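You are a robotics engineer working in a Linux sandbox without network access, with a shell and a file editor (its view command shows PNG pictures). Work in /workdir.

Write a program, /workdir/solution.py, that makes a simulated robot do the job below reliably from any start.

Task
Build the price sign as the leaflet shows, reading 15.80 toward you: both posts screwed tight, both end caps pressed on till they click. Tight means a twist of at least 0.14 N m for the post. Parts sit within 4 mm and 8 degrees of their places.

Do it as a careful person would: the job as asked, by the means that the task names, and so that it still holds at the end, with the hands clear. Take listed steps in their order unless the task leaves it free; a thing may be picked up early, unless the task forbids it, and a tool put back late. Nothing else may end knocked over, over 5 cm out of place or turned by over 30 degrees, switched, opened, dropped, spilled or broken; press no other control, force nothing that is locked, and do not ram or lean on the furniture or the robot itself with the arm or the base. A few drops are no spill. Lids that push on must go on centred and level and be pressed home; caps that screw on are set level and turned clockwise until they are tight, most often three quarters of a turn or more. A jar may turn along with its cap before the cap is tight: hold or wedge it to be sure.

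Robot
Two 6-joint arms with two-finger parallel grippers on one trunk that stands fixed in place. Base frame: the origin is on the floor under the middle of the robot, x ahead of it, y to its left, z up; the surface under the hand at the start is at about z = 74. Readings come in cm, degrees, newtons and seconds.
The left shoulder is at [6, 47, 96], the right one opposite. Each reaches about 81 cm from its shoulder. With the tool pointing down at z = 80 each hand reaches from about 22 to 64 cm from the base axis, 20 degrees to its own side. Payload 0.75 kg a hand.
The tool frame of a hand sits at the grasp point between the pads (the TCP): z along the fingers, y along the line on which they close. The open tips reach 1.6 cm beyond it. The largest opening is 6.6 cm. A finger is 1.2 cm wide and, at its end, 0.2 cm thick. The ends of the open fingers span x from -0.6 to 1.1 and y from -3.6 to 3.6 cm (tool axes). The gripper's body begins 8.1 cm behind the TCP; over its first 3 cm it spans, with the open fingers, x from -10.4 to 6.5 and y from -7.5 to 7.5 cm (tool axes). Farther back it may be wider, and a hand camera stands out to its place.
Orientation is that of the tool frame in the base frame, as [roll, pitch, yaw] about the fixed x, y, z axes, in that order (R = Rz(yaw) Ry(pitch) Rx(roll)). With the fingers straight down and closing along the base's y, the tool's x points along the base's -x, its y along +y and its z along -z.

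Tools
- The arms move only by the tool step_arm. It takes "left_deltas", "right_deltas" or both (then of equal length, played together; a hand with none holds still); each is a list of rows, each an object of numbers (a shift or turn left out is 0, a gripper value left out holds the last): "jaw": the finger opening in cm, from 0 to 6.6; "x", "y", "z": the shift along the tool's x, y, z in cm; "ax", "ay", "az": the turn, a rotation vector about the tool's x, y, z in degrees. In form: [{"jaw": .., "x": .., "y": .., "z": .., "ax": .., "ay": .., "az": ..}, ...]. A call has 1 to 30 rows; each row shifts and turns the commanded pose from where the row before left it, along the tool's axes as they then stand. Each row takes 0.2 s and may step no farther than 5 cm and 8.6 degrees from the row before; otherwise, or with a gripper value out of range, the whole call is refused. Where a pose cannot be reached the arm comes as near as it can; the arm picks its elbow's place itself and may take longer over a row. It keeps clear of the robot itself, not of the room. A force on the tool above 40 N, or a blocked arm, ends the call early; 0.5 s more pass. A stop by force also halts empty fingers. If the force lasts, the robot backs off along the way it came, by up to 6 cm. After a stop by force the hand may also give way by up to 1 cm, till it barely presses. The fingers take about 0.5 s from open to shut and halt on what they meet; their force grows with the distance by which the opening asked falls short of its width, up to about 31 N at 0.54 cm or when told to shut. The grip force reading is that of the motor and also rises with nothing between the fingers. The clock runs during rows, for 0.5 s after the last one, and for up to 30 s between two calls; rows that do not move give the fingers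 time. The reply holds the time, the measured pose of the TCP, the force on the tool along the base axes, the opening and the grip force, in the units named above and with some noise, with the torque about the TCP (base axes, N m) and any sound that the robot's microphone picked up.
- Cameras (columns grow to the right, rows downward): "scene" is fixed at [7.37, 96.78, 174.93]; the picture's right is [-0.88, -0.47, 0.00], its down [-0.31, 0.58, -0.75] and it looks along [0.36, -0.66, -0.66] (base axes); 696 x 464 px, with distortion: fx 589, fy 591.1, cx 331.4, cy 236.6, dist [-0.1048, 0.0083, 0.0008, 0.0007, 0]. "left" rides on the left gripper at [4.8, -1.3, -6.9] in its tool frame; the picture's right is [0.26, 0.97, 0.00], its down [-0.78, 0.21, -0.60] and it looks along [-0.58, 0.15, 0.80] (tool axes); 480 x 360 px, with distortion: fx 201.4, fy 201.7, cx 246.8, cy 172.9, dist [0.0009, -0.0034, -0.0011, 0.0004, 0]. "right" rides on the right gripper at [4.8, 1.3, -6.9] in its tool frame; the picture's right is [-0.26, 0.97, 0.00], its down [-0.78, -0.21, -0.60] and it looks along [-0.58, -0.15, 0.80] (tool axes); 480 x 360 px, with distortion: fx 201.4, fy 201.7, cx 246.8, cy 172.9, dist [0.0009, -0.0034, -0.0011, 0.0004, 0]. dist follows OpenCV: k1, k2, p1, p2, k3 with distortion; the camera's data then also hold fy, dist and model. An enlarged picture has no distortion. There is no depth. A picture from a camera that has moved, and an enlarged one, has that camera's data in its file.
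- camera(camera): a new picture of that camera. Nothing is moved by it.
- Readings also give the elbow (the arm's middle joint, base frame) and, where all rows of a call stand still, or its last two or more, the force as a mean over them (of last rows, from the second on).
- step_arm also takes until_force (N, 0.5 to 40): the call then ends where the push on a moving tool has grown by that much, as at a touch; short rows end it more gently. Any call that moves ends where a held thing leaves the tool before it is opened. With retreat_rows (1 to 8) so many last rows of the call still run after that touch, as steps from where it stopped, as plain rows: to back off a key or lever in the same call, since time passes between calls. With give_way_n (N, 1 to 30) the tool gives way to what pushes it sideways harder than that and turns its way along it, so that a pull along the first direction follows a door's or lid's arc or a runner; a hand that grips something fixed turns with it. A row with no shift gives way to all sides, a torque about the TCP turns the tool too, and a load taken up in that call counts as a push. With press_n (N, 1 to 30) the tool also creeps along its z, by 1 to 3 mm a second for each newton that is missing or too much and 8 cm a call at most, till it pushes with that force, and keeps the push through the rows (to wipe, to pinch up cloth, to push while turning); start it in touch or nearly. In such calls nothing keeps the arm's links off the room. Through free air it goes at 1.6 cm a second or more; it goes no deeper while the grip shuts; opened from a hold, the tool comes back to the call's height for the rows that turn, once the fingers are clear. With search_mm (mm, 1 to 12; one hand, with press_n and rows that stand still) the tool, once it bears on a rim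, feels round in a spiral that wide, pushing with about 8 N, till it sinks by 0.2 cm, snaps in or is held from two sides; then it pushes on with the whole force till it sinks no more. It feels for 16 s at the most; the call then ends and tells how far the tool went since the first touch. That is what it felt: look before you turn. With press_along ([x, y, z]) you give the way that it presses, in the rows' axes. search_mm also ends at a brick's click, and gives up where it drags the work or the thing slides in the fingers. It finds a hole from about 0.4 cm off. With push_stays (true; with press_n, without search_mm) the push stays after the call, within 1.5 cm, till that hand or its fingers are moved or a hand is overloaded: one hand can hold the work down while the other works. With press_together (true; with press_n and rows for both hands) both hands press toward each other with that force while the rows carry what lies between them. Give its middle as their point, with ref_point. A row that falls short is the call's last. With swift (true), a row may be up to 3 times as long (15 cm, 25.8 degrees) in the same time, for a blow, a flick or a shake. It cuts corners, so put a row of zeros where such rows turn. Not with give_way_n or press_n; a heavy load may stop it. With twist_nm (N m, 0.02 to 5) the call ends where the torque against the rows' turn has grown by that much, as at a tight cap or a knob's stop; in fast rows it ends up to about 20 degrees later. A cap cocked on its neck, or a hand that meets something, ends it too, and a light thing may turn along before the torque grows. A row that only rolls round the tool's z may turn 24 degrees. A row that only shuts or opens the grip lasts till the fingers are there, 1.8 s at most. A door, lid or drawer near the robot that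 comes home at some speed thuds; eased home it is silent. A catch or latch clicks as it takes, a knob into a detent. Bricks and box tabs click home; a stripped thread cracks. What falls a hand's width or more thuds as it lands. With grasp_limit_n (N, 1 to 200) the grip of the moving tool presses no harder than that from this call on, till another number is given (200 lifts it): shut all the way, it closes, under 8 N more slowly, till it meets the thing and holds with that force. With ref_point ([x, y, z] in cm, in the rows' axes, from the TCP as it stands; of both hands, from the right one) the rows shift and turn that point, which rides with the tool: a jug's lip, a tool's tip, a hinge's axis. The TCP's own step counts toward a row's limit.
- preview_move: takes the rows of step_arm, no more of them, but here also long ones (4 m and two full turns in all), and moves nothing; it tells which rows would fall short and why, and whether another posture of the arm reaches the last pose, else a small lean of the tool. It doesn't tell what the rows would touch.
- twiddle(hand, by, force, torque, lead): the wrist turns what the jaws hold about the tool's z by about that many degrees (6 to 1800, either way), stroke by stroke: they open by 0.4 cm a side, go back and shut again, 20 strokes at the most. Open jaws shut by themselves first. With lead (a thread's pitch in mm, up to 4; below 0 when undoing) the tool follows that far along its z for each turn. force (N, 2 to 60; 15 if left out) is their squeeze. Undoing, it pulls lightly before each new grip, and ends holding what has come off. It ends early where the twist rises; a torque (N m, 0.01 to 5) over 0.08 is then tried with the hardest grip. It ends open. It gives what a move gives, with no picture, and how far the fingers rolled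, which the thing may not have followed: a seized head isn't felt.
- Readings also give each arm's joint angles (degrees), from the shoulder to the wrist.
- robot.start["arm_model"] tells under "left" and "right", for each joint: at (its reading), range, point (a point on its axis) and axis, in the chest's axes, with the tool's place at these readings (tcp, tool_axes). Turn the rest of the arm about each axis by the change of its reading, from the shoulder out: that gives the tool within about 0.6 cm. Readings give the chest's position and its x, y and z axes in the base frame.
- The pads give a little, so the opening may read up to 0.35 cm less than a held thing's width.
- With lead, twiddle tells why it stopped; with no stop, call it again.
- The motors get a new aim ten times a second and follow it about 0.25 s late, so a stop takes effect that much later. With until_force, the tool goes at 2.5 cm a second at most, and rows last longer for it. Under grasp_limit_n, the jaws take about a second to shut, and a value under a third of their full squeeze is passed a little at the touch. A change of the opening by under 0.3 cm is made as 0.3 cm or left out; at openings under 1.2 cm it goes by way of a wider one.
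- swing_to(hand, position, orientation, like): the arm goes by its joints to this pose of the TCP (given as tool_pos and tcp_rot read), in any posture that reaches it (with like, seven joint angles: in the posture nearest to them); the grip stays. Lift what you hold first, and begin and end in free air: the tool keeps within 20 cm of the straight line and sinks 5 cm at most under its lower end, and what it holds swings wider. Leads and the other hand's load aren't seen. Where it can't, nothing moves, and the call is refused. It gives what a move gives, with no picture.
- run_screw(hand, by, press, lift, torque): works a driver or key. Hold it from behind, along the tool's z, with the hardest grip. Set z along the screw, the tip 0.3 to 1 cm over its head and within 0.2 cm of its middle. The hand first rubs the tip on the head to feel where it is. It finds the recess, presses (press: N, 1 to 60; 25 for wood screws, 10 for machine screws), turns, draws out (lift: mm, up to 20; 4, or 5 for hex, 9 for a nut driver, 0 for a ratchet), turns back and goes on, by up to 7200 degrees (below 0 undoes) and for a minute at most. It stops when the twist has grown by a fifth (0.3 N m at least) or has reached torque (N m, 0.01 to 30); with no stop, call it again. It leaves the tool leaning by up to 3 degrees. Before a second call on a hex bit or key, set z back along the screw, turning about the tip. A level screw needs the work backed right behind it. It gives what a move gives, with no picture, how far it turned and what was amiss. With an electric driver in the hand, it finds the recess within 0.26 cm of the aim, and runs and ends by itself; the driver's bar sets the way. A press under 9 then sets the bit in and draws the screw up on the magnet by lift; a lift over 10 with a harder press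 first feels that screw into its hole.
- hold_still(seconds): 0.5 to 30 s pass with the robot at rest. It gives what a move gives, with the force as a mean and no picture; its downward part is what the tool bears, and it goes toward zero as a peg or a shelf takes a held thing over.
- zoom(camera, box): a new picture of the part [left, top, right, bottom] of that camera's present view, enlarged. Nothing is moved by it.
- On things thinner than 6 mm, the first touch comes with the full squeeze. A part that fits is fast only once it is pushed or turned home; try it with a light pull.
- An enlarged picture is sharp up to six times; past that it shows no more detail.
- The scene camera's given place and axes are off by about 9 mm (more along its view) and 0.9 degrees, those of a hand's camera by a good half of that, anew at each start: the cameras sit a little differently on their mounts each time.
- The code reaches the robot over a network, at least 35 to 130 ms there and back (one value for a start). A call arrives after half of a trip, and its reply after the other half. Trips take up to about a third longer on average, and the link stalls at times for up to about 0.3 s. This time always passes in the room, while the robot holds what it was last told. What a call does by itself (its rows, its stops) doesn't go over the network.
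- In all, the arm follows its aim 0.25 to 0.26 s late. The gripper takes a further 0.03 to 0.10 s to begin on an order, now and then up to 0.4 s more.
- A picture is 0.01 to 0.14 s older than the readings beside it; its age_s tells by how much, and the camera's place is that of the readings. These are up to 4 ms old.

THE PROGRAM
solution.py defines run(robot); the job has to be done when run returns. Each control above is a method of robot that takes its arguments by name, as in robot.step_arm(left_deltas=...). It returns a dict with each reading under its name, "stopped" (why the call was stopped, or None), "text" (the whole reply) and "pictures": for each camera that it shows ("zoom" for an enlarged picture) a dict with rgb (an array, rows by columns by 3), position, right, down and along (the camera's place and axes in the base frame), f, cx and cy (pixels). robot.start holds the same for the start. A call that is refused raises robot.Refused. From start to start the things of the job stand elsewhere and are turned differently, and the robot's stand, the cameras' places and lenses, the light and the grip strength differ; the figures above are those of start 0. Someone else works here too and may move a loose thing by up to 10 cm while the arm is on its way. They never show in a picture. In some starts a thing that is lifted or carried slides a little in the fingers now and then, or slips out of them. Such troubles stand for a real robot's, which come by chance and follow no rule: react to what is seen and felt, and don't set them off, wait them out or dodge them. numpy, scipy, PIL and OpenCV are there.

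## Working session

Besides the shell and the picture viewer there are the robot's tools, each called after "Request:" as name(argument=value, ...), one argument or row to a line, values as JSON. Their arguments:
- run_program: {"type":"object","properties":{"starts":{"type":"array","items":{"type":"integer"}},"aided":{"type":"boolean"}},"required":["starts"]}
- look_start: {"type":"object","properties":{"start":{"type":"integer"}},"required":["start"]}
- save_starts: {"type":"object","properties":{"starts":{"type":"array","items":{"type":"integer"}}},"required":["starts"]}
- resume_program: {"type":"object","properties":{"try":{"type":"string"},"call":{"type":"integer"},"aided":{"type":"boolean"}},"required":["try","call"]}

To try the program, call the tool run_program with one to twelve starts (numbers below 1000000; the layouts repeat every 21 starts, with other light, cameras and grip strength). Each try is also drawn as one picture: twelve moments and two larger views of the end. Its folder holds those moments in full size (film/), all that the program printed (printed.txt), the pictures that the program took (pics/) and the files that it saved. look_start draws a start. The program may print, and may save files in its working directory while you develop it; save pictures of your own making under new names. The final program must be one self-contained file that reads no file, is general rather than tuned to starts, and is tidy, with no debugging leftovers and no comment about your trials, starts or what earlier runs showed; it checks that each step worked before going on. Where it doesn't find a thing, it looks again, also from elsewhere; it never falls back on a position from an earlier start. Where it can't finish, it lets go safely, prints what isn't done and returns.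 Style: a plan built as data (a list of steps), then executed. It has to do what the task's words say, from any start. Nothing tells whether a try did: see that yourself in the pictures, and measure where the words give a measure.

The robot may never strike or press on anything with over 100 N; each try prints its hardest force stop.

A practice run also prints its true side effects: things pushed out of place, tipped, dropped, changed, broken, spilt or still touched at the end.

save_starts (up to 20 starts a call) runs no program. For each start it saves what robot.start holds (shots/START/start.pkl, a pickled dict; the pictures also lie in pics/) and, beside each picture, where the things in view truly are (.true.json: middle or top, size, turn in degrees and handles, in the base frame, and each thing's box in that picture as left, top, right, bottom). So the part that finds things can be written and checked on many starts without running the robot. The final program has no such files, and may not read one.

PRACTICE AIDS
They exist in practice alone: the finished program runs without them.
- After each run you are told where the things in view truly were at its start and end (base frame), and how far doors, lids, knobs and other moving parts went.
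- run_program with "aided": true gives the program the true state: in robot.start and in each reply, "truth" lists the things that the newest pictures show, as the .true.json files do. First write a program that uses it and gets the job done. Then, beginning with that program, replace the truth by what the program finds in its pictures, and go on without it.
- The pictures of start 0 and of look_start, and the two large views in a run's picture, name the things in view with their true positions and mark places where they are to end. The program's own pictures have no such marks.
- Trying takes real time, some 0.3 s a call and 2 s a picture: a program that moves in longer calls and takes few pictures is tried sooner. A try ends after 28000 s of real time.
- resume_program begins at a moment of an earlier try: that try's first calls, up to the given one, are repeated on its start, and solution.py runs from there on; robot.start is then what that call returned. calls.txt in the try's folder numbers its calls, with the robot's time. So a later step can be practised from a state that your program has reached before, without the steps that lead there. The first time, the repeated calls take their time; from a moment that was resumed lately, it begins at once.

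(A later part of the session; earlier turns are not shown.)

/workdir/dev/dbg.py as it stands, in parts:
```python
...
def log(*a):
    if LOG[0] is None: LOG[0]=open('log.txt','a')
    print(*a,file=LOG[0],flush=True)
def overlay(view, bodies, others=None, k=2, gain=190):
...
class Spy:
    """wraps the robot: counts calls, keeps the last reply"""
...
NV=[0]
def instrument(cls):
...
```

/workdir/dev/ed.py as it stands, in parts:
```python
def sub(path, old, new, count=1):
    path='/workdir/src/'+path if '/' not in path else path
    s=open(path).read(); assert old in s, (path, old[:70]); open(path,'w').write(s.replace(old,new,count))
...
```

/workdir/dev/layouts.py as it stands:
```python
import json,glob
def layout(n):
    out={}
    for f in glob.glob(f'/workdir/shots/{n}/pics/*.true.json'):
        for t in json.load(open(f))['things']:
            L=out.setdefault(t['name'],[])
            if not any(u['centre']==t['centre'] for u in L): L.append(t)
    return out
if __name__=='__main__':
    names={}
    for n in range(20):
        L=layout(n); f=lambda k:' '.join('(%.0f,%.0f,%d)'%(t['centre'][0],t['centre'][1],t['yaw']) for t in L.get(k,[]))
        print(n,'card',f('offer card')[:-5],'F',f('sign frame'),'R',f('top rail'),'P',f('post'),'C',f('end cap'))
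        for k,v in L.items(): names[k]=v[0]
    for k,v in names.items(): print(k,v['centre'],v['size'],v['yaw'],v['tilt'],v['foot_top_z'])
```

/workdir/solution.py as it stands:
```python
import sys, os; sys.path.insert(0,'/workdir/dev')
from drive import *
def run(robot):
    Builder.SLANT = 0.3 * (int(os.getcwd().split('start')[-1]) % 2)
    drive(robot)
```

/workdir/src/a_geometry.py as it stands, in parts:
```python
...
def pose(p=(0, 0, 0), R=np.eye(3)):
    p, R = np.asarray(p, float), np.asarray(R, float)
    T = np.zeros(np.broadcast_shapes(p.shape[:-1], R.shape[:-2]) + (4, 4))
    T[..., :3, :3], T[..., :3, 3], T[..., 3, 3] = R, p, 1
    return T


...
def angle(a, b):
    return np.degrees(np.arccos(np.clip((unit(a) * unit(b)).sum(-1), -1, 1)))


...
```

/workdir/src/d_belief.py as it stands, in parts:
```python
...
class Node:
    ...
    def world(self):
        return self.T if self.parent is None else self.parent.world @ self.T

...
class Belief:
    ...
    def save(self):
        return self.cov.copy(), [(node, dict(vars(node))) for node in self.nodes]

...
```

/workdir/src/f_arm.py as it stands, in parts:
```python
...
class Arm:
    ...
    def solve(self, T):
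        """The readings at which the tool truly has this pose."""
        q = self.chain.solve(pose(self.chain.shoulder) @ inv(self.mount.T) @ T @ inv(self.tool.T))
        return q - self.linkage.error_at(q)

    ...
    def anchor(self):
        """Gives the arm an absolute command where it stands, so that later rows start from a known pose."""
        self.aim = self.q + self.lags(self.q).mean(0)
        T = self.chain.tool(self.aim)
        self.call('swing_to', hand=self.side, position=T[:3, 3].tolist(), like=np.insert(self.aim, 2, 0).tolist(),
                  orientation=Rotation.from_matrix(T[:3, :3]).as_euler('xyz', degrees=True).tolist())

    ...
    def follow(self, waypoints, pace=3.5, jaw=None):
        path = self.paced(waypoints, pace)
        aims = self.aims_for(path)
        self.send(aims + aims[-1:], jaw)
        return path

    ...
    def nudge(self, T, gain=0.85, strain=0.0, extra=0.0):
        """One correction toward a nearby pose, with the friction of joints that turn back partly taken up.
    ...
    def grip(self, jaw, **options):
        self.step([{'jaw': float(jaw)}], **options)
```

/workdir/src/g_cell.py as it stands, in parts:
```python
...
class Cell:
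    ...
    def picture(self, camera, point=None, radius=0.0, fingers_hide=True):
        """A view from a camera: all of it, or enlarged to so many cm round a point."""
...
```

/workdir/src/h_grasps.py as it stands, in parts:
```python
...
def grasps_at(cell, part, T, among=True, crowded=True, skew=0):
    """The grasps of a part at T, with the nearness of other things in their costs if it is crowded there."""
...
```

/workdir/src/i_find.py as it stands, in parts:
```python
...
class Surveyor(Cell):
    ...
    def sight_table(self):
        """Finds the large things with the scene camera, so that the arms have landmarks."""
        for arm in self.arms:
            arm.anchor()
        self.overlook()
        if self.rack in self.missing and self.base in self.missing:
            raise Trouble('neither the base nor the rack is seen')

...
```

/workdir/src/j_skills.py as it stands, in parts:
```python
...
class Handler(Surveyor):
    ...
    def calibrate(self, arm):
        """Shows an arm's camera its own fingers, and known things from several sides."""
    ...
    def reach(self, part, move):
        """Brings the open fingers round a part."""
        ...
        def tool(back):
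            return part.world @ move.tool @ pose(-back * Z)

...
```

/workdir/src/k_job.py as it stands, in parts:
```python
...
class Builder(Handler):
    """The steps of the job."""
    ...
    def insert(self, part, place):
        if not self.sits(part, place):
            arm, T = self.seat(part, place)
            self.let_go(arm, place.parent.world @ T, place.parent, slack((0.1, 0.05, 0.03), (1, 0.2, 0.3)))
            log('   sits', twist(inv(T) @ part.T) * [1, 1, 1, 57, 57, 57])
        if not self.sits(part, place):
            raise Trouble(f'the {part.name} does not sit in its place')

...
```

View /tmp/m.png

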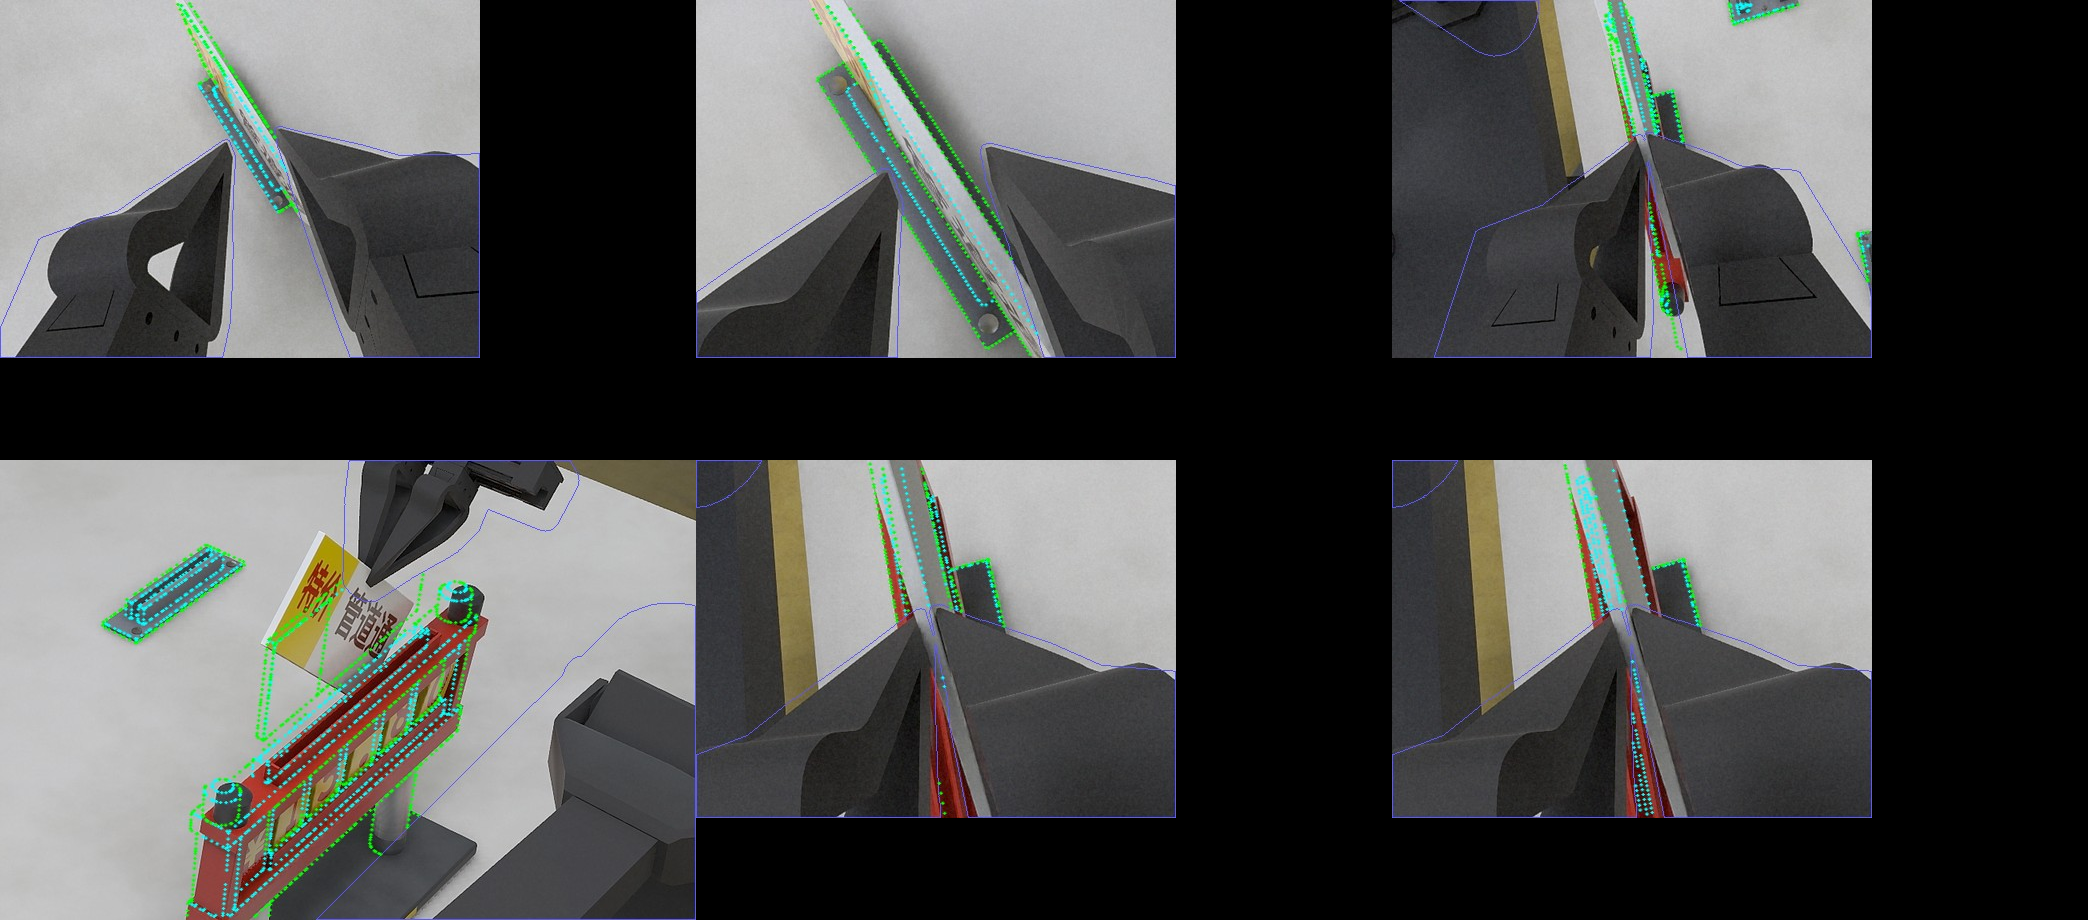

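```bash
cd /workdir; awk '/press the left cap/{f=1} f' runs/040_start237/log.txt | grep -E "sink|  at " | cut -c1-120 | sed -n 1,48p; cat dev/x_stiff.py; grep "1178 swing" runs/040_start243/log.txt | cut -c250-600
```

```text
      sink [ 0.09  0.08  1.    0.12 -0.14  0.22] 2.0 [ 2.4 -0.9  6.8] 0
      sink [-0.01 -0.02  0.63 -0.07 -0.16 -0.02] 3.1 [ 2.1 -1.3  5.6] 0
      sink [-0.01 -0.03  0.35  0.11  0.06 -0.13] 2.5 [ 2.3 -2.4  6.5] 0
      sink [-0.   -0.03  0.03  0.01 -0.04 -0.06] 2.6 [ 2.  -2.1  6.7] 0
      sink [ 0.02 -0.04 -0.    0.01 -0.04 -0.06] 2.6 [ 2.3 -1.3  9.5] 0
   at [0.03 0.03 0.18 0.17 0.18 0.02] [ 0.3 -0.3  0.5]
      sink [ 0.13 -0.06  0.58 -0.17 -0.3   0.  ] 0.0 [ 9.5 -8.1 14.5] 0
      sink [ 0.06 -0.02  0.55 -0.21 -0.    0.1 ] 1.7 [ 3.  -1.5  8.9] 0
      sink [ 0.04 -0.02  0.55 -0.2   0.    0.  ] 4.7 [ 7.  -4.6 13.8] 0
      sink [-0.02 -0.02  0.55 -0.11  0.01  0.  ] 8.1 [ 4.3 -0.5 13.4] 0
      sink [-0.07 -0.01  0.54 -0.02  0.12  0.01] 11.2 [ 0.   1.9 13.4] 0
      sink [-0.08 -0.01  0.53 -0.02  0.12  0.01] 14.5 [ 4.2 -0.2 18.3] 0
      sink [-0.11 -0.09  0.52 -0.12  0.21 -0.19] 17.1 [ 3.1  1.4 18.9] 0
      sink [-0.11 -0.07  0.44 -0.05  0.32  0.1 ] 18.9 [ 1.   4.3 19.1] 0
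      sink [-0.1  -0.07  0.34  0.05  0.33  0.1 ] 0.9 [ 4.4  1.4 12.4] 0
      sink [ 0.09 -0.06  0.3  -0.29 -0.21  0.17] 3.2 [ 7.7 -6.3 20.4] 0
      sink [-0.13  0.09  0.3  -0.11  0.02  0.07] 9.8 [ 0.2  1.3 11.2] 0
      sink [-0.15  0.02  0.32 -0.11  0.01 -0.02] 14.9 [-8.6  9.8  7.9] 0
      sink [-0.13 -0.01  0.32 -0.1   0.02 -0.12] 19.3 [-6.9  9.5 13.7] 0
      sink [-0.03 -0.14  0.36 -0.19  0.   -0.22] 21.2 [-10.8  12.1  13.3] 0
      sink [-0.06 -0.13  0.35 -0.11  0.11 -0.21] 23.3 [ 1.2  2.2 22. ] 0
      sink [-0.07 -0.13  0.35 -0.13  0.21 -0.01] 6.2 [ 7.2 -1.5 15.7] 0
      sink [-0.14 -0.1   0.34 -0.22  0.1  -0.02] 0.0 [11.8 -6.5  8.5] 0
      sink [-0.1  -0.08  0.34 -0.21  0.1  -0.12] 0.9 [-0.7  0.3  4.6] 0
      sink [-0.06 -0.08  0.36 -0.22 -0.    0.28] 4.8 [-9.1  7.9  0.1] 0
      sink [-0.05 -0.08  0.36 -0.3   0.09 -0.12] 8.1 [-10.8   9.3   2.3] 0
      sink [-0.05 -0.09  0.36 -0.1   0.01 -0.12] 10.9 [-9.5 10.4  5.2] 0
      sink [-0.04 -0.11  0.35 -0.    0.02 -0.11] 12.9 [-6.1  6.8  9.2] 0
      sink [-0.05 -0.13  0.36 -0.12  0.21 -0.01] 0.0 [ 2.  -0.6  7. ] 0
      sink [-0.04 -0.12  0.36 -0.11  0.11 -0.01] 0.0 [ 7.8 -6.9  2.4] 0
      sink [-0.07 -0.09  0.36 -0.12  0.21 -0.01] 0.0 [ 13.3 -11.4   6.1] 0
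      sink [-0.1  -0.05  0.35 -0.21  0.1  -0.02] 0.0 [ 12.6 -11.2   8.7] 0
      sink [-0.05 -0.08  0.36 -0.29 -0.11 -0.03] 1.6 [-2.5  3.6  4.9] 0
      sink [-0.05 -0.08  0.36 -0.3  -0.01 -0.03] 5.3 [-11.9   9.2  -0.3] 0
      sink [-0.04 -0.09  0.36 -0.3  -0.01 -0.03] 8.8 [-1.   2.7  8.3] 0
      sink [-0.04 -0.11  0.36 -0.21  0.1  -0.02] 11.1 [-6.7  7.2  7.6] 0
      sink [ 0.03 -0.14  0.37 -0.19 -0.1  -0.02] 0.0 [ 4.7 -4.3  9.8] 0
      sink [-0.08 -0.02  0.35 -0.2   0.   -0.03] 0.0 [ 13.2 -11.4   4.7] 0
      sink [-0.09 -0.03  0.36 -0.2   0.   -0.03] 1.7 [-3.1  2.   3.7] 0
      sink [-0.08 -0.05  0.37 -0.2   0.1  -0.02] 5.2 [-10.5   9.3  -0.3] 0
      sink [-0.07 -0.05  0.36 -0.2   0.1  -0.02] 8.6 [-4.8  6.   5.6] 0
      sink [-0.06 -0.07  0.36 -0.11  0.21 -0.11] 10.7 [-8.6  9.   6.1] 0
      sink [-0.07 -0.1   0.36 -0.02  0.22 -0.01] 12.5 [-0.7  4.3 13.3] 0
      sink [-0.06 -0.12  0.36 -0.11  0.11 -0.02] 0.0 [ 4.4 -3.6 10.4] 0
      sink [-0.05 -0.12  0.37 -0.21  0.1  -0.02] 0.0 [ 9.3 -8.4  4.1] 0
      sink [-0.06 -0.1   0.36 -0.4  -0.02  0.07] 0.0 [10.1 -9.2  6.7] 0
      sink [-0.06 -0.1   0.37 -0.3  -0.01  0.07] 0.9 [-4.9  4.8  1.8] 0
      sink [-0.09 -0.07  0.38 -0.21  0.1   0.08] 4.6 [-8.7  7.  -1. ] 0
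from drive import *
def run(robot):
    robot=Spy(robot); c=Builder(robot); D=[]
    for a in c.arms: a.anchor()
    for a in c.arms:
        s=a.chain.sign
        for xy in ((36,25*s),(35,8*s)):
            T=lambda z: pose((*xy,z))@turn(Z,180)@DOWN
            a.follow([a.solve(T(92))],jaw=0); a.glide(T(80))
            def rec(tag): D.append((a.side,xy,tag,a.aim.copy(),a.q.copy(),np.r_[a.force,robot.last[a.side+'_torque']]))
            for z in np.arange(79.5,70,-0.4):
                a.send([a.solve(T(z))+a.lags(a.q)[0]*0+a.lags(a.q).mean(0)]); rec('down')
                if a.force[2]>17: break
            base=a.aim.copy()
            for k in range(10):
                try: a.send([base+c.random.normal(size=6)*(0.3,0.1,0.2,0.6,0.4,0.6)]); rec('rnd')
                except Trouble: break
            a.glide(T(92))
        a.follow([PARK])
    pickle.dump(D,open('stiff.pkl','wb'))
ion': [165.09584664409965, -31.88878852479313, 79.93019934689254]} stopped (right hand): the force on the tool passed its limit at 40 N (the readings are fro | ['time_s: 1511.2', 'stops so far: 2, the hardest at 40 N']
```

```bash
cd /workdir; cat > dev/x_force.py <<'E'
from drive import *
def run(robot):
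    robot=Spy(robot); c=Builder(robot); D=[]
    for a in c.arms: a.anchor()
    a=c.right
    def rec(tag): D.append((tag,a.aim.copy(),a.q.copy(),np.r_[a.force,robot.last[a.side+'_torque']]))
    a.follow([np.array([-10,0,90,0,80,0.])],jaw=0.5)
    for q3 in (60,50,43,36,30,24):
        for q456 in ((30,50,100),):
            base=np.array([-10,84-q3*0.6-2,q3,*q456],float)
            for d in [(0,0),(1,1),(-1,-1),(-1,1),(1,-1),(-1,0),(1,0),(0,1),(0,-1),(-1,2),(1,-2),(-1,-0.2),(1,0.2)]:
                try:
                    goal=a.q+np.r_[0,d,0,0,0]*2.5 if any(d) else base
                    a.follow([goal],0.8 if any(d) else 2); rec((q3,d,'ok'))
                except Trouble as e: rec((q3,d,'STOP'))
    pickle.dump(D,open('force.pkl','wb'))
    for t,aim,q,w in D: log(t,q[1:3].round(1),(aim-q)[1:3],w[:3],'%.0f'%np.linalg.norm(w[:3]))
E
cp solution.py dev/stub_full.py; echo "import sys; sys.path.insert(0,'/workdir/dev')
from x_force import run" > solution.py
```

```text
(no output)
```

Request:
run_program(
  starts=[211],
  aided=true,
)

```text
start 211: the program ran to its end; ended at 148 s after 91 calls; force stops 0; side effects: none; picture: runs/041_start211/film.png
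truly, at the start (base frame, cm): sign frame middle [48.8, -20.1, 79.5], turned -68.0 degrees; figure one tile middle [56.5, 31.9, 77.6], turned -90.0 degrees; figure five tile middle [63.5, 42.7, 77.6], turned -90.0 degrees; point tile middle [56.5, 37.3, 77.6], turned -90.0 degrees; figure eight tile middle [56.5, 48.1, 77.6], turned -90.0 degrees; figure zero tile middle [63.5, 48.1, 77.6], turned -90.0 degrees; top rail middle [60.2, -21.3, 75.4], turned -85.0 degrees; offer card middle [69.0, -20.0, 78.1], turned -90.0 degrees; post middle [46.2, 44.2, 75.2], turned -129.0 degrees; post middle [50.4, 2.4, 75.2], turned -15.0 degrees; end cap middle [48.1, 21.6, 75.1], turned -46.0 degrees; end cap middle [53.8, 16.2, 75.1], turned 63.0 degrees; figure nine tile middle [63.5, 31.9, 77.6], turned -90.0 degrees; figure three tile middle [56.5, 42.7, 77.6], turned -90.0 degrees; figure six tile middle [63.5, 37.3, 77.6], turned -90.0 degrees; sign base middle [65.0, 10.0, 75.2], turned -90.0 degrees
truly, at the end (base frame, cm): sign frame middle [48.8, -20.1, 79.5], turned -68.0 degrees; figure one tile middle [56.5, 31.9, 77.6], turned -90.0 degrees; figure five tile middle [63.5, 42.7, 77.6], turned -90.0 degrees; point tile middle [56.5, 37.3, 77.6], turned -90.0 degrees; figure eight tile middle [56.5, 48.1, 77.6], turned -90.0 degrees; figure zero tile middle [63.5, 48.1, 77.6], turned -90.0 degrees; top rail middle [60.2, -21.3, 75.4], turned -85.0 degrees; offer card middle [69.0, -20.0, 78.1], turned -90.0 degrees; post middle [46.2, 44.2, 75.2], turned -129.0 degrees; post middle [50.4, 2.4, 75.2], turned -15.0 degrees; end cap middle [48.1, 21.6, 75.1], turned -46.0 degrees; end cap middle [53.8, 16.2, 75.1], turned 63.0 degrees; figure nine tile middle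 [63.5, 31.9, 77.6], turned -90.0 degrees; figure three tile middle [56.5, 42.7, 77.6], turned -90.0 degrees; figure six tile middle [63.5, 37.3, 77.6], turned -90.0 degrees; sign base middle [65.0, 10.0, 75.2], turned -90.0 degrees
```

```bash
cd /workdir; cat runs/041_start211/log.txt | cut -c1-110 | awk 'NR<=13 || (NR>26&&NR<=39) || NR>52'
```

```text
(60, (0, 0), 'ok') [46.4 59.3] [-0.68 -0.17] [-19.3   2.8   2.3] 20
(60, (1, 1), 'ok') [49.  62.1] [-0.35 -0.21] [ 3.6 -0.7  4. ] 5
(60, (-1, -1), 'ok') [46.6 59.3] [-2.94 -0.61] [-0.8  0.6 -7.5] 8
(60, (-1, 1), 'ok') [44.  62.3] [-2.77 -0.44] [23.3 -3.8 -2.3] 24
(60, (1, -1), 'ok') [46.5 60. ] [-0.2  -1.03] [-21.3   3.6   0.1] 22
(60, (-1, 0), 'ok') [43.8 59.5] [-2.72 -0.62] [14.1 -2.9 -4.1] 15
(60, (1, 0), 'ok') [46.2 59.6] [-0.13 -0.71] [-3.1  0.2  4.7] 6
(60, (0, 1), 'ok') [46.3 62.8] [-0.27 -0.68] [ 3.7 -0.8  4.3] 6
(60, (0, -1), 'ok') [46.3 60.8] [-0.22 -1.27] [-12.6   1.5   1.6] 13
(60, (-1, 2), 'ok') [43.7 66.2] [-2.71 -0.43] [20.8 -3.1 -4.2] 21
(60, (1, -2), 'ok') [46.3 61.1] [-0.34 -0.78] [-19.7   3.2   0.7] 20
(60, (-1, -0.2), 'ok') [43.9 60.4] [-3.02 -0.59] [-0.3  0.  -6.8] 7
(60, (1, 0.2), 'ok') [46.3 61.6] [-0.09 -0.73] [ 4.7 -1.1  5.1] 7
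(43, (0, 0), 'ok') [56.  43.7] [-0.09 -1.57] [-27.7   6.8   0.9] 29
(43, (1, 1), 'ok') [58.4 47. ] [-0.16 -0.75] [-3.8  1.7  2.8] 5
(43, (-1, -1), 'ok') [55.6 44.7] [-2.73 -1.14] [ 0.3 -0.8 -6.9] 7
(43, (-1, 1), 'ok') [53.  47.7] [-2.84 -0.49] [23.1 -3.4 -4.8] 24
(43, (1, -1), 'ok') [55.3 45.7] [-0.07 -1.39] [-24.2   4.8   0.8] 25
(43, (-1, 0), 'ok') [52.8 44.7] [-3.05 -0.38] [-2.3  0.7 -7.4] 8
(43, (1, 0), 'ok') [55.1 45.5] [-0.05 -1.14] [-17.    2.7   1.5] 17
(43, (0, 1), 'ok') [55.4 49.1] [-0.37 -1.1 ] [10.4 -2.7  3. ] 11
(43, (0, -1), 'ok') [55.6 46.3] [-0.59 -0.58] [-23.3   4.5   1.4] 24
(43, (-1, 2), 'ok') [52.9 51.6] [-2.76 -0.22] [19.  -2.4 -4.9] 20
(43, (1, -2), 'ok') [55.2 47.1] [-0.05 -1.38] [-12.2   2.6   2.2] 13
(43, (-1, -0.2), 'ok') [52.4 46.9] [-2.65 -1.21] [16.5 -4.2 -4.2] 18
(43, (1, 0.2), 'ok') [54.7 48.3] [-0.09 -0.91] [-13.7   2.    2.7] 14
(30, (0, 0), 'ok') [63.3 31.6] [ 0.42 -2.51] [-28.6   5.7   1.1] 29
(30, (1, 1), 'ok') [65.6 35.4] [-0.05 -1.29] [ 7.2 -2.6  3.7] 9
(30, (-1, -1), 'ok') [62.7 32.8] [-2.76 -0.77] [20.2 -4.3 -4.6] 21
(30, (-1, 1), 'ok') [59.7 36.4] [-2.56 -1.13] [-4.1  1.8 -7.4] 9
(30, (1, -1), 'ok') [62.8 32.9] [-0.89  0.14] [-19.1   3.7   1.9] 20
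(30, (-1, 0), 'ok') [60.5 33.2] [-3.23 -0.12] [19.7 -3.2 -4.6] 20
(30, (1, 0), 'ok') [63.  33.9] [-0.28 -0.87] [-22.4   4.3   1.7] 23
(30, (0, 1), 'ok') [63.3 37.4] [-0.64 -0.94] [ 3.2 -0.7  1.3] 4
(30, (0, -1), 'ok') [63.2 35.3] [-0.46 -1.34] [-1.1 -0.2  1.5] 2
(30, (-1, 2), 'ok') [60.2 41.3] [-2.68 -0.92] [29.1 -6.3 -6.1] 30
(30, (1, -2), 'ok') [62.7 36.7] [-0.2  -1.28] [-21.6   3.7   3.9] 22
(30, (-1, -0.2), 'ok') [59.6 36.6] [-2.51 -1.3 ] [21.1 -4.4 -4.7] 22
(30, (1, 0.2), 'ok') [61.9 38.4] [-0.06 -1.29] [-18.5   5.5   1.9] 19
(24, (0, 0), 'ok') [66.1 27.9] [ 1.23 -4.86] [11.7 -2.7  1.4] 12
(24, (1, 1), 'ok') [68.2 32.5] [ 0.13 -1.99] [-29.    5.3   3.4] 30
(24, (-1, -1), 'ok') [65.5 29.5] [-2.97 -0.48] [27.2 -5.9 -4. ] 28
(24, (-1, 1), 'ok') [62.4 33.7] [-2.49 -1.66] [34.1 -6.3 -4.2] 35
(24, (1, -1), 'ok') [64.5 32.1] [ 0.11 -1.8 ] [-29.3   5.6   1.8] 30
(24, (-1, 0), 'ok') [61.  32.5] [-2.13 -2.17] [33.3 -6.4 -2.2] 34
(24, (1, 0), 'ok') [62.9 32.3] [ 0.4  -2.02] [-1.6  0.1  4.6] 5
(24, (0, 1), 'ok') [63.7 36.4] [-0.4  -1.49] [12.5 -2.4  2.2] 13
(24, (0, -1), 'ok') [63.5 34.4] [-0.22 -1.49] [-21.9   4.1   1.7] 22
(24, (-1, 2), 'ok') [60.3 40.9] [-2.42 -1.42] [14.8 -1.7 -7.2] 17
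(24, (1, -2), 'ok') [62.5 37. ] [ 0.12 -2.04] [-27.6   6.2   2. ] 28
(24, (-1, -0.2), 'ok') [59.1 37.5] [-2.26 -1.9 ] [32.6 -6.4 -3.7] 33
(24, (1, 0.2), 'ok') [61.4 39.6] [-0.07 -1.51] [-27.9   5.8   2.8] 29
```

```bash
cd /workdir; cat > dev/x_card.py <<'E'
from drive import *
V={211:(X-0.84*Z,14,200),212:(X-0.84*Z,20,8),216:(X-2.4*Z,22,8),218:(X,20,8),222:(X-0.84*Z,20,200),224:(X-0.84*Z,28,8)}
def run(robot):
    axis,skew,squeeze=V[int(os.getcwd().split('start')[-1])]
    robot=Spy(robot); instrument(Cell); c=Builder(robot); a=c.right
    c.sight_table(); c.calibrate(a); a.margin=0
    c.missing=[]
    card=c.card; kind=card.kind; kind.skew_axis=axis
    best=None
    for s in (skew,-skew):
        g=grasps_at(c,card,card.world,among=np.abs(np.repeat(kind.points[:,0],1))<0.1,skew=s)
        if best is None or g.costs.min()<best.costs.min(): best=g
    k=best.costs[1].argmin(); move=Move(0,a,best.tools[k],best.openings[k],k,np.eye(4))
    log('cost',best.costs[1].min(),'lean',angle((card.world@move.tool)[:3,2],-Z),a.solve(card.world@move.tool))
    c.reach(card,move)
    def rec(tag,pic=False):
        s=''
        if pic:
            v=c.picture(c.scene,card.middle+2*Z,13); NV[0]+=1; Image.fromarray(overlay(v,[],k=1)).save(f'v/c{NV[0]:03d}.jpg')
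            t=[u for u in robot.truth if u['name']=='offer card']; s=[(u['centre'],u['yaw'],u['tilt']) for u in t]
        log(tag,a.tool.at-T0[:3,3],'jaw %.2f'%a.jaw,a.force,np.array(robot.last['right_torque']),a.q[1:3].round(1),s)
    T0=card.world@move.tool
    rec('reached',True); a.grip(0,grasp_limit_n=squeeze); rec('gripped',True); T0=a.tool.world
    for i,h in enumerate(np.arange(0.5,4.1,0.5)):
        try: a.nudge(pose(h*Z)@T0,1.0); rec('lift %.1f'%h,i in(2,4,7))
        except Trouble as e: rec('STOP',True)
    a.grip(0,grasp_limit_n=200); rec('firm',True)
E
echo "import sys; sys.path.insert(0,'/workdir/dev')
from x_card import run" > solution.py
```

```text
(no output)
```

Request:
run_program(
  starts=[211,212,216,218,222,224],
  aided=true,
)

```text
start 211: the program crashed; ended at 71 s after 52 calls; force stops 0; side effects: none; picture: runs/042_start211/film.png
truly, at the start (base frame, cm): sign frame middle [48.8, -20.1, 79.5], turned -68.0 degrees; figure one tile middle [56.5, 31.9, 77.6], turned -90.0 degrees; figure five tile middle [63.5, 42.7, 77.6], turned -90.0 degrees; point tile middle [56.5, 37.3, 77.6], turned -90.0 degrees; figure eight tile middle [56.5, 48.1, 77.6], turned -90.0 degrees; figure zero tile middle [63.5, 48.1, 77.6], turned -90.0 degrees; top rail middle [60.2, -21.3, 75.4], turned -85.0 degrees; offer card middle [69.0, -20.0, 78.1], turned -90.0 degrees; post middle [46.2, 44.2, 75.2], turned -129.0 degrees; post middle [50.4, 2.4, 75.2], turned -15.0 degrees; end cap middle [48.1, 21.6, 75.1], turned -46.0 degrees; end cap middle [53.8, 16.2, 75.1], turned 63.0 degrees; figure nine tile middle [63.5, 31.9, 77.6], turned -90.0 degrees; figure three tile middle [56.5, 42.7, 77.6], turned -90.0 degrees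; figure six tile middle [63.5, 37.3, 77.6], turned -90.0 degrees; sign base middle [65.0, 10.0, 75.2], turned -90.0 degrees
truly, at the end (base frame, cm): sign frame middle [48.8, -20.1, 79.5], turned -68.0 degrees; figure one tile middle [56.5, 31.9, 77.6], turned -90.0 degrees; figure five tile middle [63.5, 42.7, 77.6], turned -90.0 degrees; point tile middle [56.5, 37.3, 77.6], turned -90.0 degrees; figure eight tile middle [56.5, 48.1, 77.6], turned -90.0 degrees; figure zero tile middle [63.5, 48.1, 77.6], turned -90.0 degrees; top rail middle [60.2, -21.3, 75.4], turned -85.0 degrees; offer card middle [69.0, -20.0, 78.1], turned -90.0 degrees; post middle [46.2, 44.2, 75.2], turned -129.0 degrees; post middle [50.4, 2.4, 75.2], turned -15.0 degrees; end cap middle [48.1, 21.6, 75.1], turned -46.0 degrees; end cap middle [53.8, 16.2, 75.1], turned 63.0 degrees; sign base middle [65.0, 10.0, 75.2], turned -90.0 degrees
Traceback (most recent call last):
  File "/workdir/dev/x_card.py", line 23, in run
    rec('reached',True); a.grip(0,grasp_limit_n=squeeze); rec('gripped',True); T0=a.tool.world
    ~~~^^^^^^^^^^^^^^^^
  File "/workdir/dev/x_card.py", line 21, in rec
    log(tag,a.tool.at-T0[:3,3],'jaw %.2f'%a.jaw,a.force,np.array(robot.last['right_torque']),a.q[1:3].round(1),s)
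                                                                 ~~~~~~~~~~^^^^^^^^^^^^^^^^
KeyError: 'right_torque'

start 212: the program crashed; ended at 85 s after 57 calls; force stops 0; side effects: none; picture: runs/042_start212/film.png
truly, at the start (base frame, cm): sign frame middle [46.2, -29.7, 79.5], turned -92.0 degrees; figure one tile middle [56.5, 31.9, 77.6], turned -90.0 degrees; figure five tile middle [63.5, 42.7, 77.6], turned -90.0 degrees; point tile middle [56.5, 37.3, 77.6], turned -90.0 degrees; figure eight tile middle [56.5, 48.1, 77.6], turned -90.0 degrees; figure zero tile middle [63.5, 48.1, 77.6], turned -90.0 degrees; top rail middle [41.2, -7.8, 75.4], turned -16.0 degrees; offer card middle [69.0, -20.0, 78.1], turned -90.0 degrees; post middle [48.6, 22.7, 75.2], turned -95.0 degrees; post middle [51.9, 10.2, 75.2], turned -91.0 degrees; end cap middle [55.2, 19.8, 75.1], turned 157.0 degrees; end cap middle [46.1, 9.2, 75.1], turned -51.0 degrees; figure nine tile middle [63.5, 31.9, 77.6], turned -90.0 degrees; sign base middle [65.0, 10.0, 75.2], turned -90.0 degrees; figure three tile middle [56.5, 42.7, 77.6], turned -90.0 degrees; figure six tile middle [63.5, 37.3, 77.6], turned -90.0 degrees
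truly, at the end (base frame, cm): sign frame middle [46.2, -29.7, 79.5], turned -92.0 degrees; figure one tile middle [56.5, 31.9, 77.6], turned -90.0 degrees; figure five tile middle [63.5, 42.7, 77.6], turned -90.0 degrees; point tile middle [56.5, 37.3, 77.6], turned -90.0 degrees; figure eight tile middle [56.5, 48.1, 77.6], turned -90.0 degrees; figure zero tile middle [63.5, 48.1, 77.6], turned -90.0 degrees; top rail middle [41.2, -7.8, 75.4], turned -16.0 degrees; offer card middle [69.0, -20.0, 78.1], turned -90.0 degrees; post middle [48.6, 22.7, 75.2], turned -95.0 degrees; post middle [51.9, 10.2, 75.2], turned -91.0 degrees; end cap middle [55.2, 19.8, 75.1], turned 157.0 degrees; end cap middle [46.1, 9.2, 75.1], turned -51.0 degrees; sign base middle [65.0, 10.0, 75.2], turned -90.0 degrees
Traceback (most recent call last):
  File "/workdir/dev/x_card.py", line 23, in run
    rec('reached',True); a.grip(0,grasp_limit_n=squeeze); rec('gripped',True); T0=a.tool.world
    ~~~^^^^^^^^^^^^^^^^
  File "/workdir/dev/x_card.py", line 21, in rec
    log(tag,a.tool.at-T0[:3,3],'jaw %.2f'%a.jaw,a.force,np.array(robot.last['right_torque']),a.q[1:3].round(1),s)
                                                                 ~~~~~~~~~~^^^^^^^^^^^^^^^^
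KeyError: 'right_torque'

start 216: the program crashed; ended at 86 s after 59 calls; force stops 0; side effects: none; picture: runs/042_start216/film.png
truly, at the start (base frame, cm): sign frame middle [36.2, -11.3, 79.5], turned -63.0 degrees; figure one tile middle [56.5, 31.9, 77.6], turned -90.0 degrees; figure five tile middle [63.5, 42.7, 77.6], turned -90.0 degrees; point tile middle [56.5, 37.3, 77.6], turned -90.0 degrees; figure eight tile middle [56.5, 48.1, 77.6], turned -90.0 degrees; figure zero tile middle [63.5, 48.1, 77.6], turned -90.0 degrees; top rail middle [54.5, -20.3, 75.4], turned -73.0 degrees; offer card middle [69.0, -20.0, 78.1], turned -90.0 degrees; post middle [41.7, 24.6, 75.2], turned -158.0 degrees; post middle [53.9, 6.7, 75.2], turned 122.0 degrees; end cap middle [49.6, 21.3, 75.1], turned -98.0 degrees; end cap middle [42.2, 9.3, 75.1], turned -180.0 degrees; sign base middle [65.0, 10.0, 75.2], turned -90.0 degrees; figure nine tile middle [63.5, 31.9, 77.6], turned -90.0 degrees; figure three tile middle [56.5, 42.7, 77.6], turned -90.0 degrees; figure six tile middle [63.5, 37.3, 77.6], turned -90.0 degrees
truly, at the end (base frame, cm): sign frame middle [36.2, -11.3, 79.5], turned -63.0 degrees; figure one tile middle [56.5, 31.9, 77.6], turned -90.0 degrees; figure five tile middle [63.5, 42.7, 77.6], turned -90.0 degrees; point tile middle [56.5, 37.3, 77.6], turned -90.0 degrees; figure eight tile middle [56.5, 48.1, 77.6], turned -90.0 degrees; figure zero tile middle [63.5, 48.1, 77.6], turned -90.0 degrees; top rail middle [54.5, -20.3, 75.4], turned -73.0 degrees; offer card middle [69.0, -20.0, 78.1], turned -90.0 degrees; post middle [41.7, 24.6, 75.2], turned -158.0 degrees; post middle [53.9, 6.7, 75.2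], turned 122.0 degrees; end cap middle [49.6, 21.3, 75.1], turned -98.0 degrees; end cap middle [42.2, 9.3, 75.1], turned -180.0 degrees; sign base middle [65.0, 10.0, 75.2], turned -90.0 degrees
Traceback (most recent call last):
  File "/workdir/dev/x_card.py", line 23, in run
    rec('reached',True); a.grip(0,grasp_limit_n=squeeze); rec('gripped',True); T0=a.tool.world
    ~~~^^^^^^^^^^^^^^^^
  File "/workdir/dev/x_card.py", line 21, in rec
    log(tag,a.tool.at-T0[:3,3],'jaw %.2f'%a.jaw,a.force,np.array(robot.last['right_torque']),a.q[1:3].round(1),s)
                                                                 ~~~~~~~~~~^^^^^^^^^^^^^^^^
KeyError: 'right_torque'

start 218: the program crashed; ended at 89 s after 57 calls; force stops 0; side effects: none; picture: runs/042_start218/film.png
truly, at the start (base frame, cm): sign frame middle [54.6, -23.4, 79.5], turned -84.0 degrees; figure one tile middle [56.5, 31.9, 77.6], turned -90.0 degrees; figure five tile middle [63.5, 42.7, 77.6], turned -90.0 degrees; point tile middle [56.5, 37.3, 77.6], turned -90.0 degrees; figure eight tile middle [56.5, 48.1, 77.6], turned -90.0 degrees; figure zero tile middle [63.5, 48.1, 77.6], turned -90.0 degrees; top rail middle [62.6, -25.1, 75.4], turned -92.0 degrees; offer card middle [69.0, -20.0, 78.1], turned -90.0 degrees; post middle [47.2, 38.6, 75.2], turned -149.0 degrees; post middle [44.4, -11.3, 75.2], turned 47.0 degrees; end cap middle [50.2, 14.1, 75.1], turned 15.0 degrees; end cap middle [56.6, 4.3, 75.1], turned -163.0 degrees
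truly, at the end (base frame, cm): sign frame middle [54.6, -23.4, 79.5], turned -84.0 degrees; figure one tile middle [56.5, 31.9, 77.6], turned -90.0 degrees; figure five tile middle [63.5, 42.7, 77.6], turned -90.0 degrees; point tile middle [56.5, 37.3, 77.6], turned -90.0 degrees; figure eight tile middle [56.5, 48.1, 77.6], turned -90.0 degrees; figure zero tile middle [63.5, 48.1, 77.6], turned -90.0 degrees; top rail middle [62.6, -25.1, 75.4], turned -92.0 degrees; offer card middle [69.0, -20.0, 78.1], turned -90.0 degrees; post middle [47.2, 38.6, 75.2], turned -149.0 degrees; post middle [44.4, -11.3, 75.2], turned 47.0 degrees; end cap middle [50.2, 14.1, 75.1], turned 15.0 degrees; end cap middle [56.6, 4.3, 75.1], turned -163.0 degrees; sign base middle [65.0, 10.0, 75.2], turned -90.0 degrees
Traceback (most recent call last):
  File "/workdir/dev/x_card.py", line 23, in run
    rec('reached',True); a.grip(0,grasp_limit_n=squeeze); rec('gripped',True); T0=a.tool.world
    ~~~^^^^^^^^^^^^^^^^
  File "/workdir/dev/x_card.py", line 21, in rec
    log(tag,a.tool.at-T0[:3,3],'jaw %.2f'%a.jaw,a.force,np.array(robot.last['right_torque']),a.q[1:3].round(1),s)
                                                                 ~~~~~~~~~~^^^^^^^^^^^^^^^^
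KeyError: 'right_torque'

start 222: the program crashed; ended at 85 s after 59 calls; force stops 0; side effects: none; picture: runs/042_start222/film.png
truly, at the start (base frame, cm): sign frame middle [52.3, -22.7, 79.5], turned -90.0 degrees; figure one tile middle [56.5, 31.9, 77.6], turned -90.0 degrees; figure five tile middle [63.5, 42.7, 77.6], turned -90.0 degrees; point tile middle [56.5, 37.3, 77.6], turned -90.0 degrees; figure eight tile middle [56.5, 48.1, 77.6], turned -90.0 degrees; figure zero tile middle [63.5, 48.1, 77.6], turned -90.0 degrees; top rail middle [60.9, -20.8, 75.4], turned -76.0 degrees; offer card middle [69.0, -20.0, 78.1], turned -90.0 degrees; post middle [55.5, 11.1, 75.2], turned -113.0 degrees; post middle [41.0, -1.1, 75.2], turned -127.0 degrees; end cap middle [38.9, 34.3, 75.1], turned -50.0 degrees; end cap middle [47.3, -21.9, 75.1], turned -80.0 degrees; sign base middle [65.0, 10.0, 75.2], turned -90.0 degrees; figure nine tile middle [63.5, 31.9, 77.6], turned -90.0 degrees
truly, at the end (base frame, cm): sign frame middle [52.3, -22.7, 79.5], turned -90.0 degrees; figure one tile middle [56.5, 31.9, 77.6], turned -90.0 degrees; figure five tile middle [63.5, 42.7, 77.6], turned -90.0 degrees; point tile middle [56.5, 37.3, 77.6], turned -90.0 degrees; figure eight tile middle [56.5, 48.1, 77.6], turned -90.0 degrees; figure zero tile middle [63.5, 48.1, 77.6], turned -90.0 degrees; top rail middle [60.9, -20.8, 75.4], turned -76.0 degrees; offer card middle [69.0, -19.7, 78.1], turned -90.0 degrees; post middle [55.5, 11.1, 75.2], turned -113.0 degrees; post middle [41.0, -1.1, 75.2], turned -127.0 degrees; end cap middle [38.9, 34.3, 75.1], turned -50.0 degrees; end cap middle [47.3, -21.9, 75.1], turned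 -80.0 degrees; sign base middle [65.0, 10.0, 75.2], turned -90.0 degrees
Traceback (most recent call last):
  File "/workdir/dev/x_card.py", line 23, in run
    rec('reached',True); a.grip(0,grasp_limit_n=squeeze); rec('gripped',True); T0=a.tool.world
    ~~~^^^^^^^^^^^^^^^^
  File "/workdir/dev/x_card.py", line 21, in rec
    log(tag,a.tool.at-T0[:3,3],'jaw %.2f'%a.jaw,a.force,np.array(robot.last['right_torque']),a.q[1:3].round(1),s)
                                                                 ~~~~~~~~~~^^^^^^^^^^^^^^^^
KeyError: 'right_torque'

start 224: the program crashed; ended at 86 s after 57 calls; force stops 0; side effects: none; picture: runs/042_start224/film.png
truly, at the start (base frame, cm): sign frame middle [50.2, -22.9, 79.5], turned 94.0 degrees; figure one tile middle [56.5, 31.9, 77.6], turned -90.0 degrees; figure five tile middle [63.5, 42.7, 77.6], turned -90.0 degrees; point tile middle [56.5, 37.3, 77.6], turned -90.0 degrees; figure eight tile middle [56.5, 48.1, 77.6], turned -90.0 degrees; figure zero tile middle [63.5, 48.1, 77.6], turned -90.0 degrees; top rail middle [61.1, -22.7, 75.4], turned -88.0 degrees; offer card middle [69.0, -20.0, 78.1], turned -90.0 degrees; post middle [38.4, 42.7, 75.2], turned 50.0 degrees; post middle [48.5, 3.0, 75.2], turned 63.0 degrees; end cap middle [47.8, 17.0, 75.1], turned 159.0 degrees; end cap middle [55.8, 18.0, 75.1], turned 27.0 degrees; figure nine tile middle [63.5, 31.9, 77.6], turned -90.0 degrees; figure three tile middle [56.5, 42.7, 77.6], turned -90.0 degrees; figure six tile middle [63.5, 37.3, 77.6], turned -90.0 degrees; sign base middle [65.0, 10.0, 75.2], turned -90.0 degrees
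truly, at the end (base frame, cm): sign frame middle [50.2, -22.9, 79.5], turned 94.0 degrees; figure one tile middle [56.5, 31.9, 77.6], turned -90.0 degrees; figure five tile middle [63.5, 42.7, 77.6], turned -90.0 degrees; point tile middle [56.5, 37.3, 77.6], turned -90.0 degrees; figure eight tile middle [56.5, 48.1, 77.6], turned -90.0 degrees; figure zero tile middle [63.5, 48.1, 77.6], turned -90.0 degrees; top rail middle [61.1, -22.7, 75.4], turned -88.0 degrees; offer card middle [69.0, -20.0, 78.1], turned -90.0 degrees; post middle [38.4, 42.7, 75.2], turned 50.0 degrees; post middle [48.5, 3.0, 75.2], turned 63.0 degrees; end cap middle [47.8, 17.0, 75.1], turned 159.0 degrees; end cap middle [55.8, 18.0, 75.1], turned 27.0 degrees; sign base middle [65.0, 10.0, 75.2], turned -90.0 degrees; figure three tile middle [56.5, 42.7, 77.6], turned -90.0 degrees
Traceback (most recent call last):
  File "/workdir/dev/x_card.py", line 23, in run
    rec('reached',True); a.grip(0,grasp_limit_n=squeeze); rec('gripped',True); T0=a.tool.world
    ~~~^^^^^^^^^^^^^^^^
  File "/workdir/dev/x_card.py", line 21, in rec
    log(tag,a.tool.at-T0[:3,3],'jaw %.2f'%a.jaw,a.force,np.array(robot.last['right_torque']),a.q[1:3].round(1),s)
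                                                                 ~~~~~~~~~~^^^^^^^^^^^^^^^^
KeyError: 'right_torque'
```

```bash
cd /workdir; python3 - <<'E'
import sys; sys.path.insert(0,'dev')
from ed import *
sub('dev/x_card.py',",np.array(robot.last['right_torque'])","")
E
grep -h cost runs/042_start*/log.txt; cat dev/ed.py
```

```text
cost 4.311995461194042 lean 46.91455218966147 [11.63 66.38 38.71 49.19 55.75 84.24]
cost 2.356246827831253 lean 35.063534086940166 [ 18.14  60.36  45.26  23.88  46.52 102.81]
cost 2.5932233192244416 lean 39.91318127760055 [ 14.86  61.18  45.6   37.95  47.36 104.91]
cost 3.4705624391627268 lean 35.72311301643081 [16.48 64.05 37.93 27.93 53.45 85.56]
cost 2.8299488388533205 lean 41.838974916331075 [13.97 62.06 44.23 40.6  49.33 90.65]
cost 2.0511057441344542 lean 33.23455252504244 [ 20.63  58.44  48.3   11.46  42.49 118.11]
def sub(path, old, new, count=1):
    path='/workdir/src/'+path if '/' not in path else path
    s=open(path).read(); assert old in s, (path, old[:70]); open(path,'w').write(s.replace(old,new,count))
def cut(path, start, end, new):
    path='/workdir/src/'+path if '/' not in path else path
    s=open(path).read(); i=s.index(start); j=s.index(end,i) if end else len(s); open(path,'w').write(s[:i]+new+s[j:])
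```

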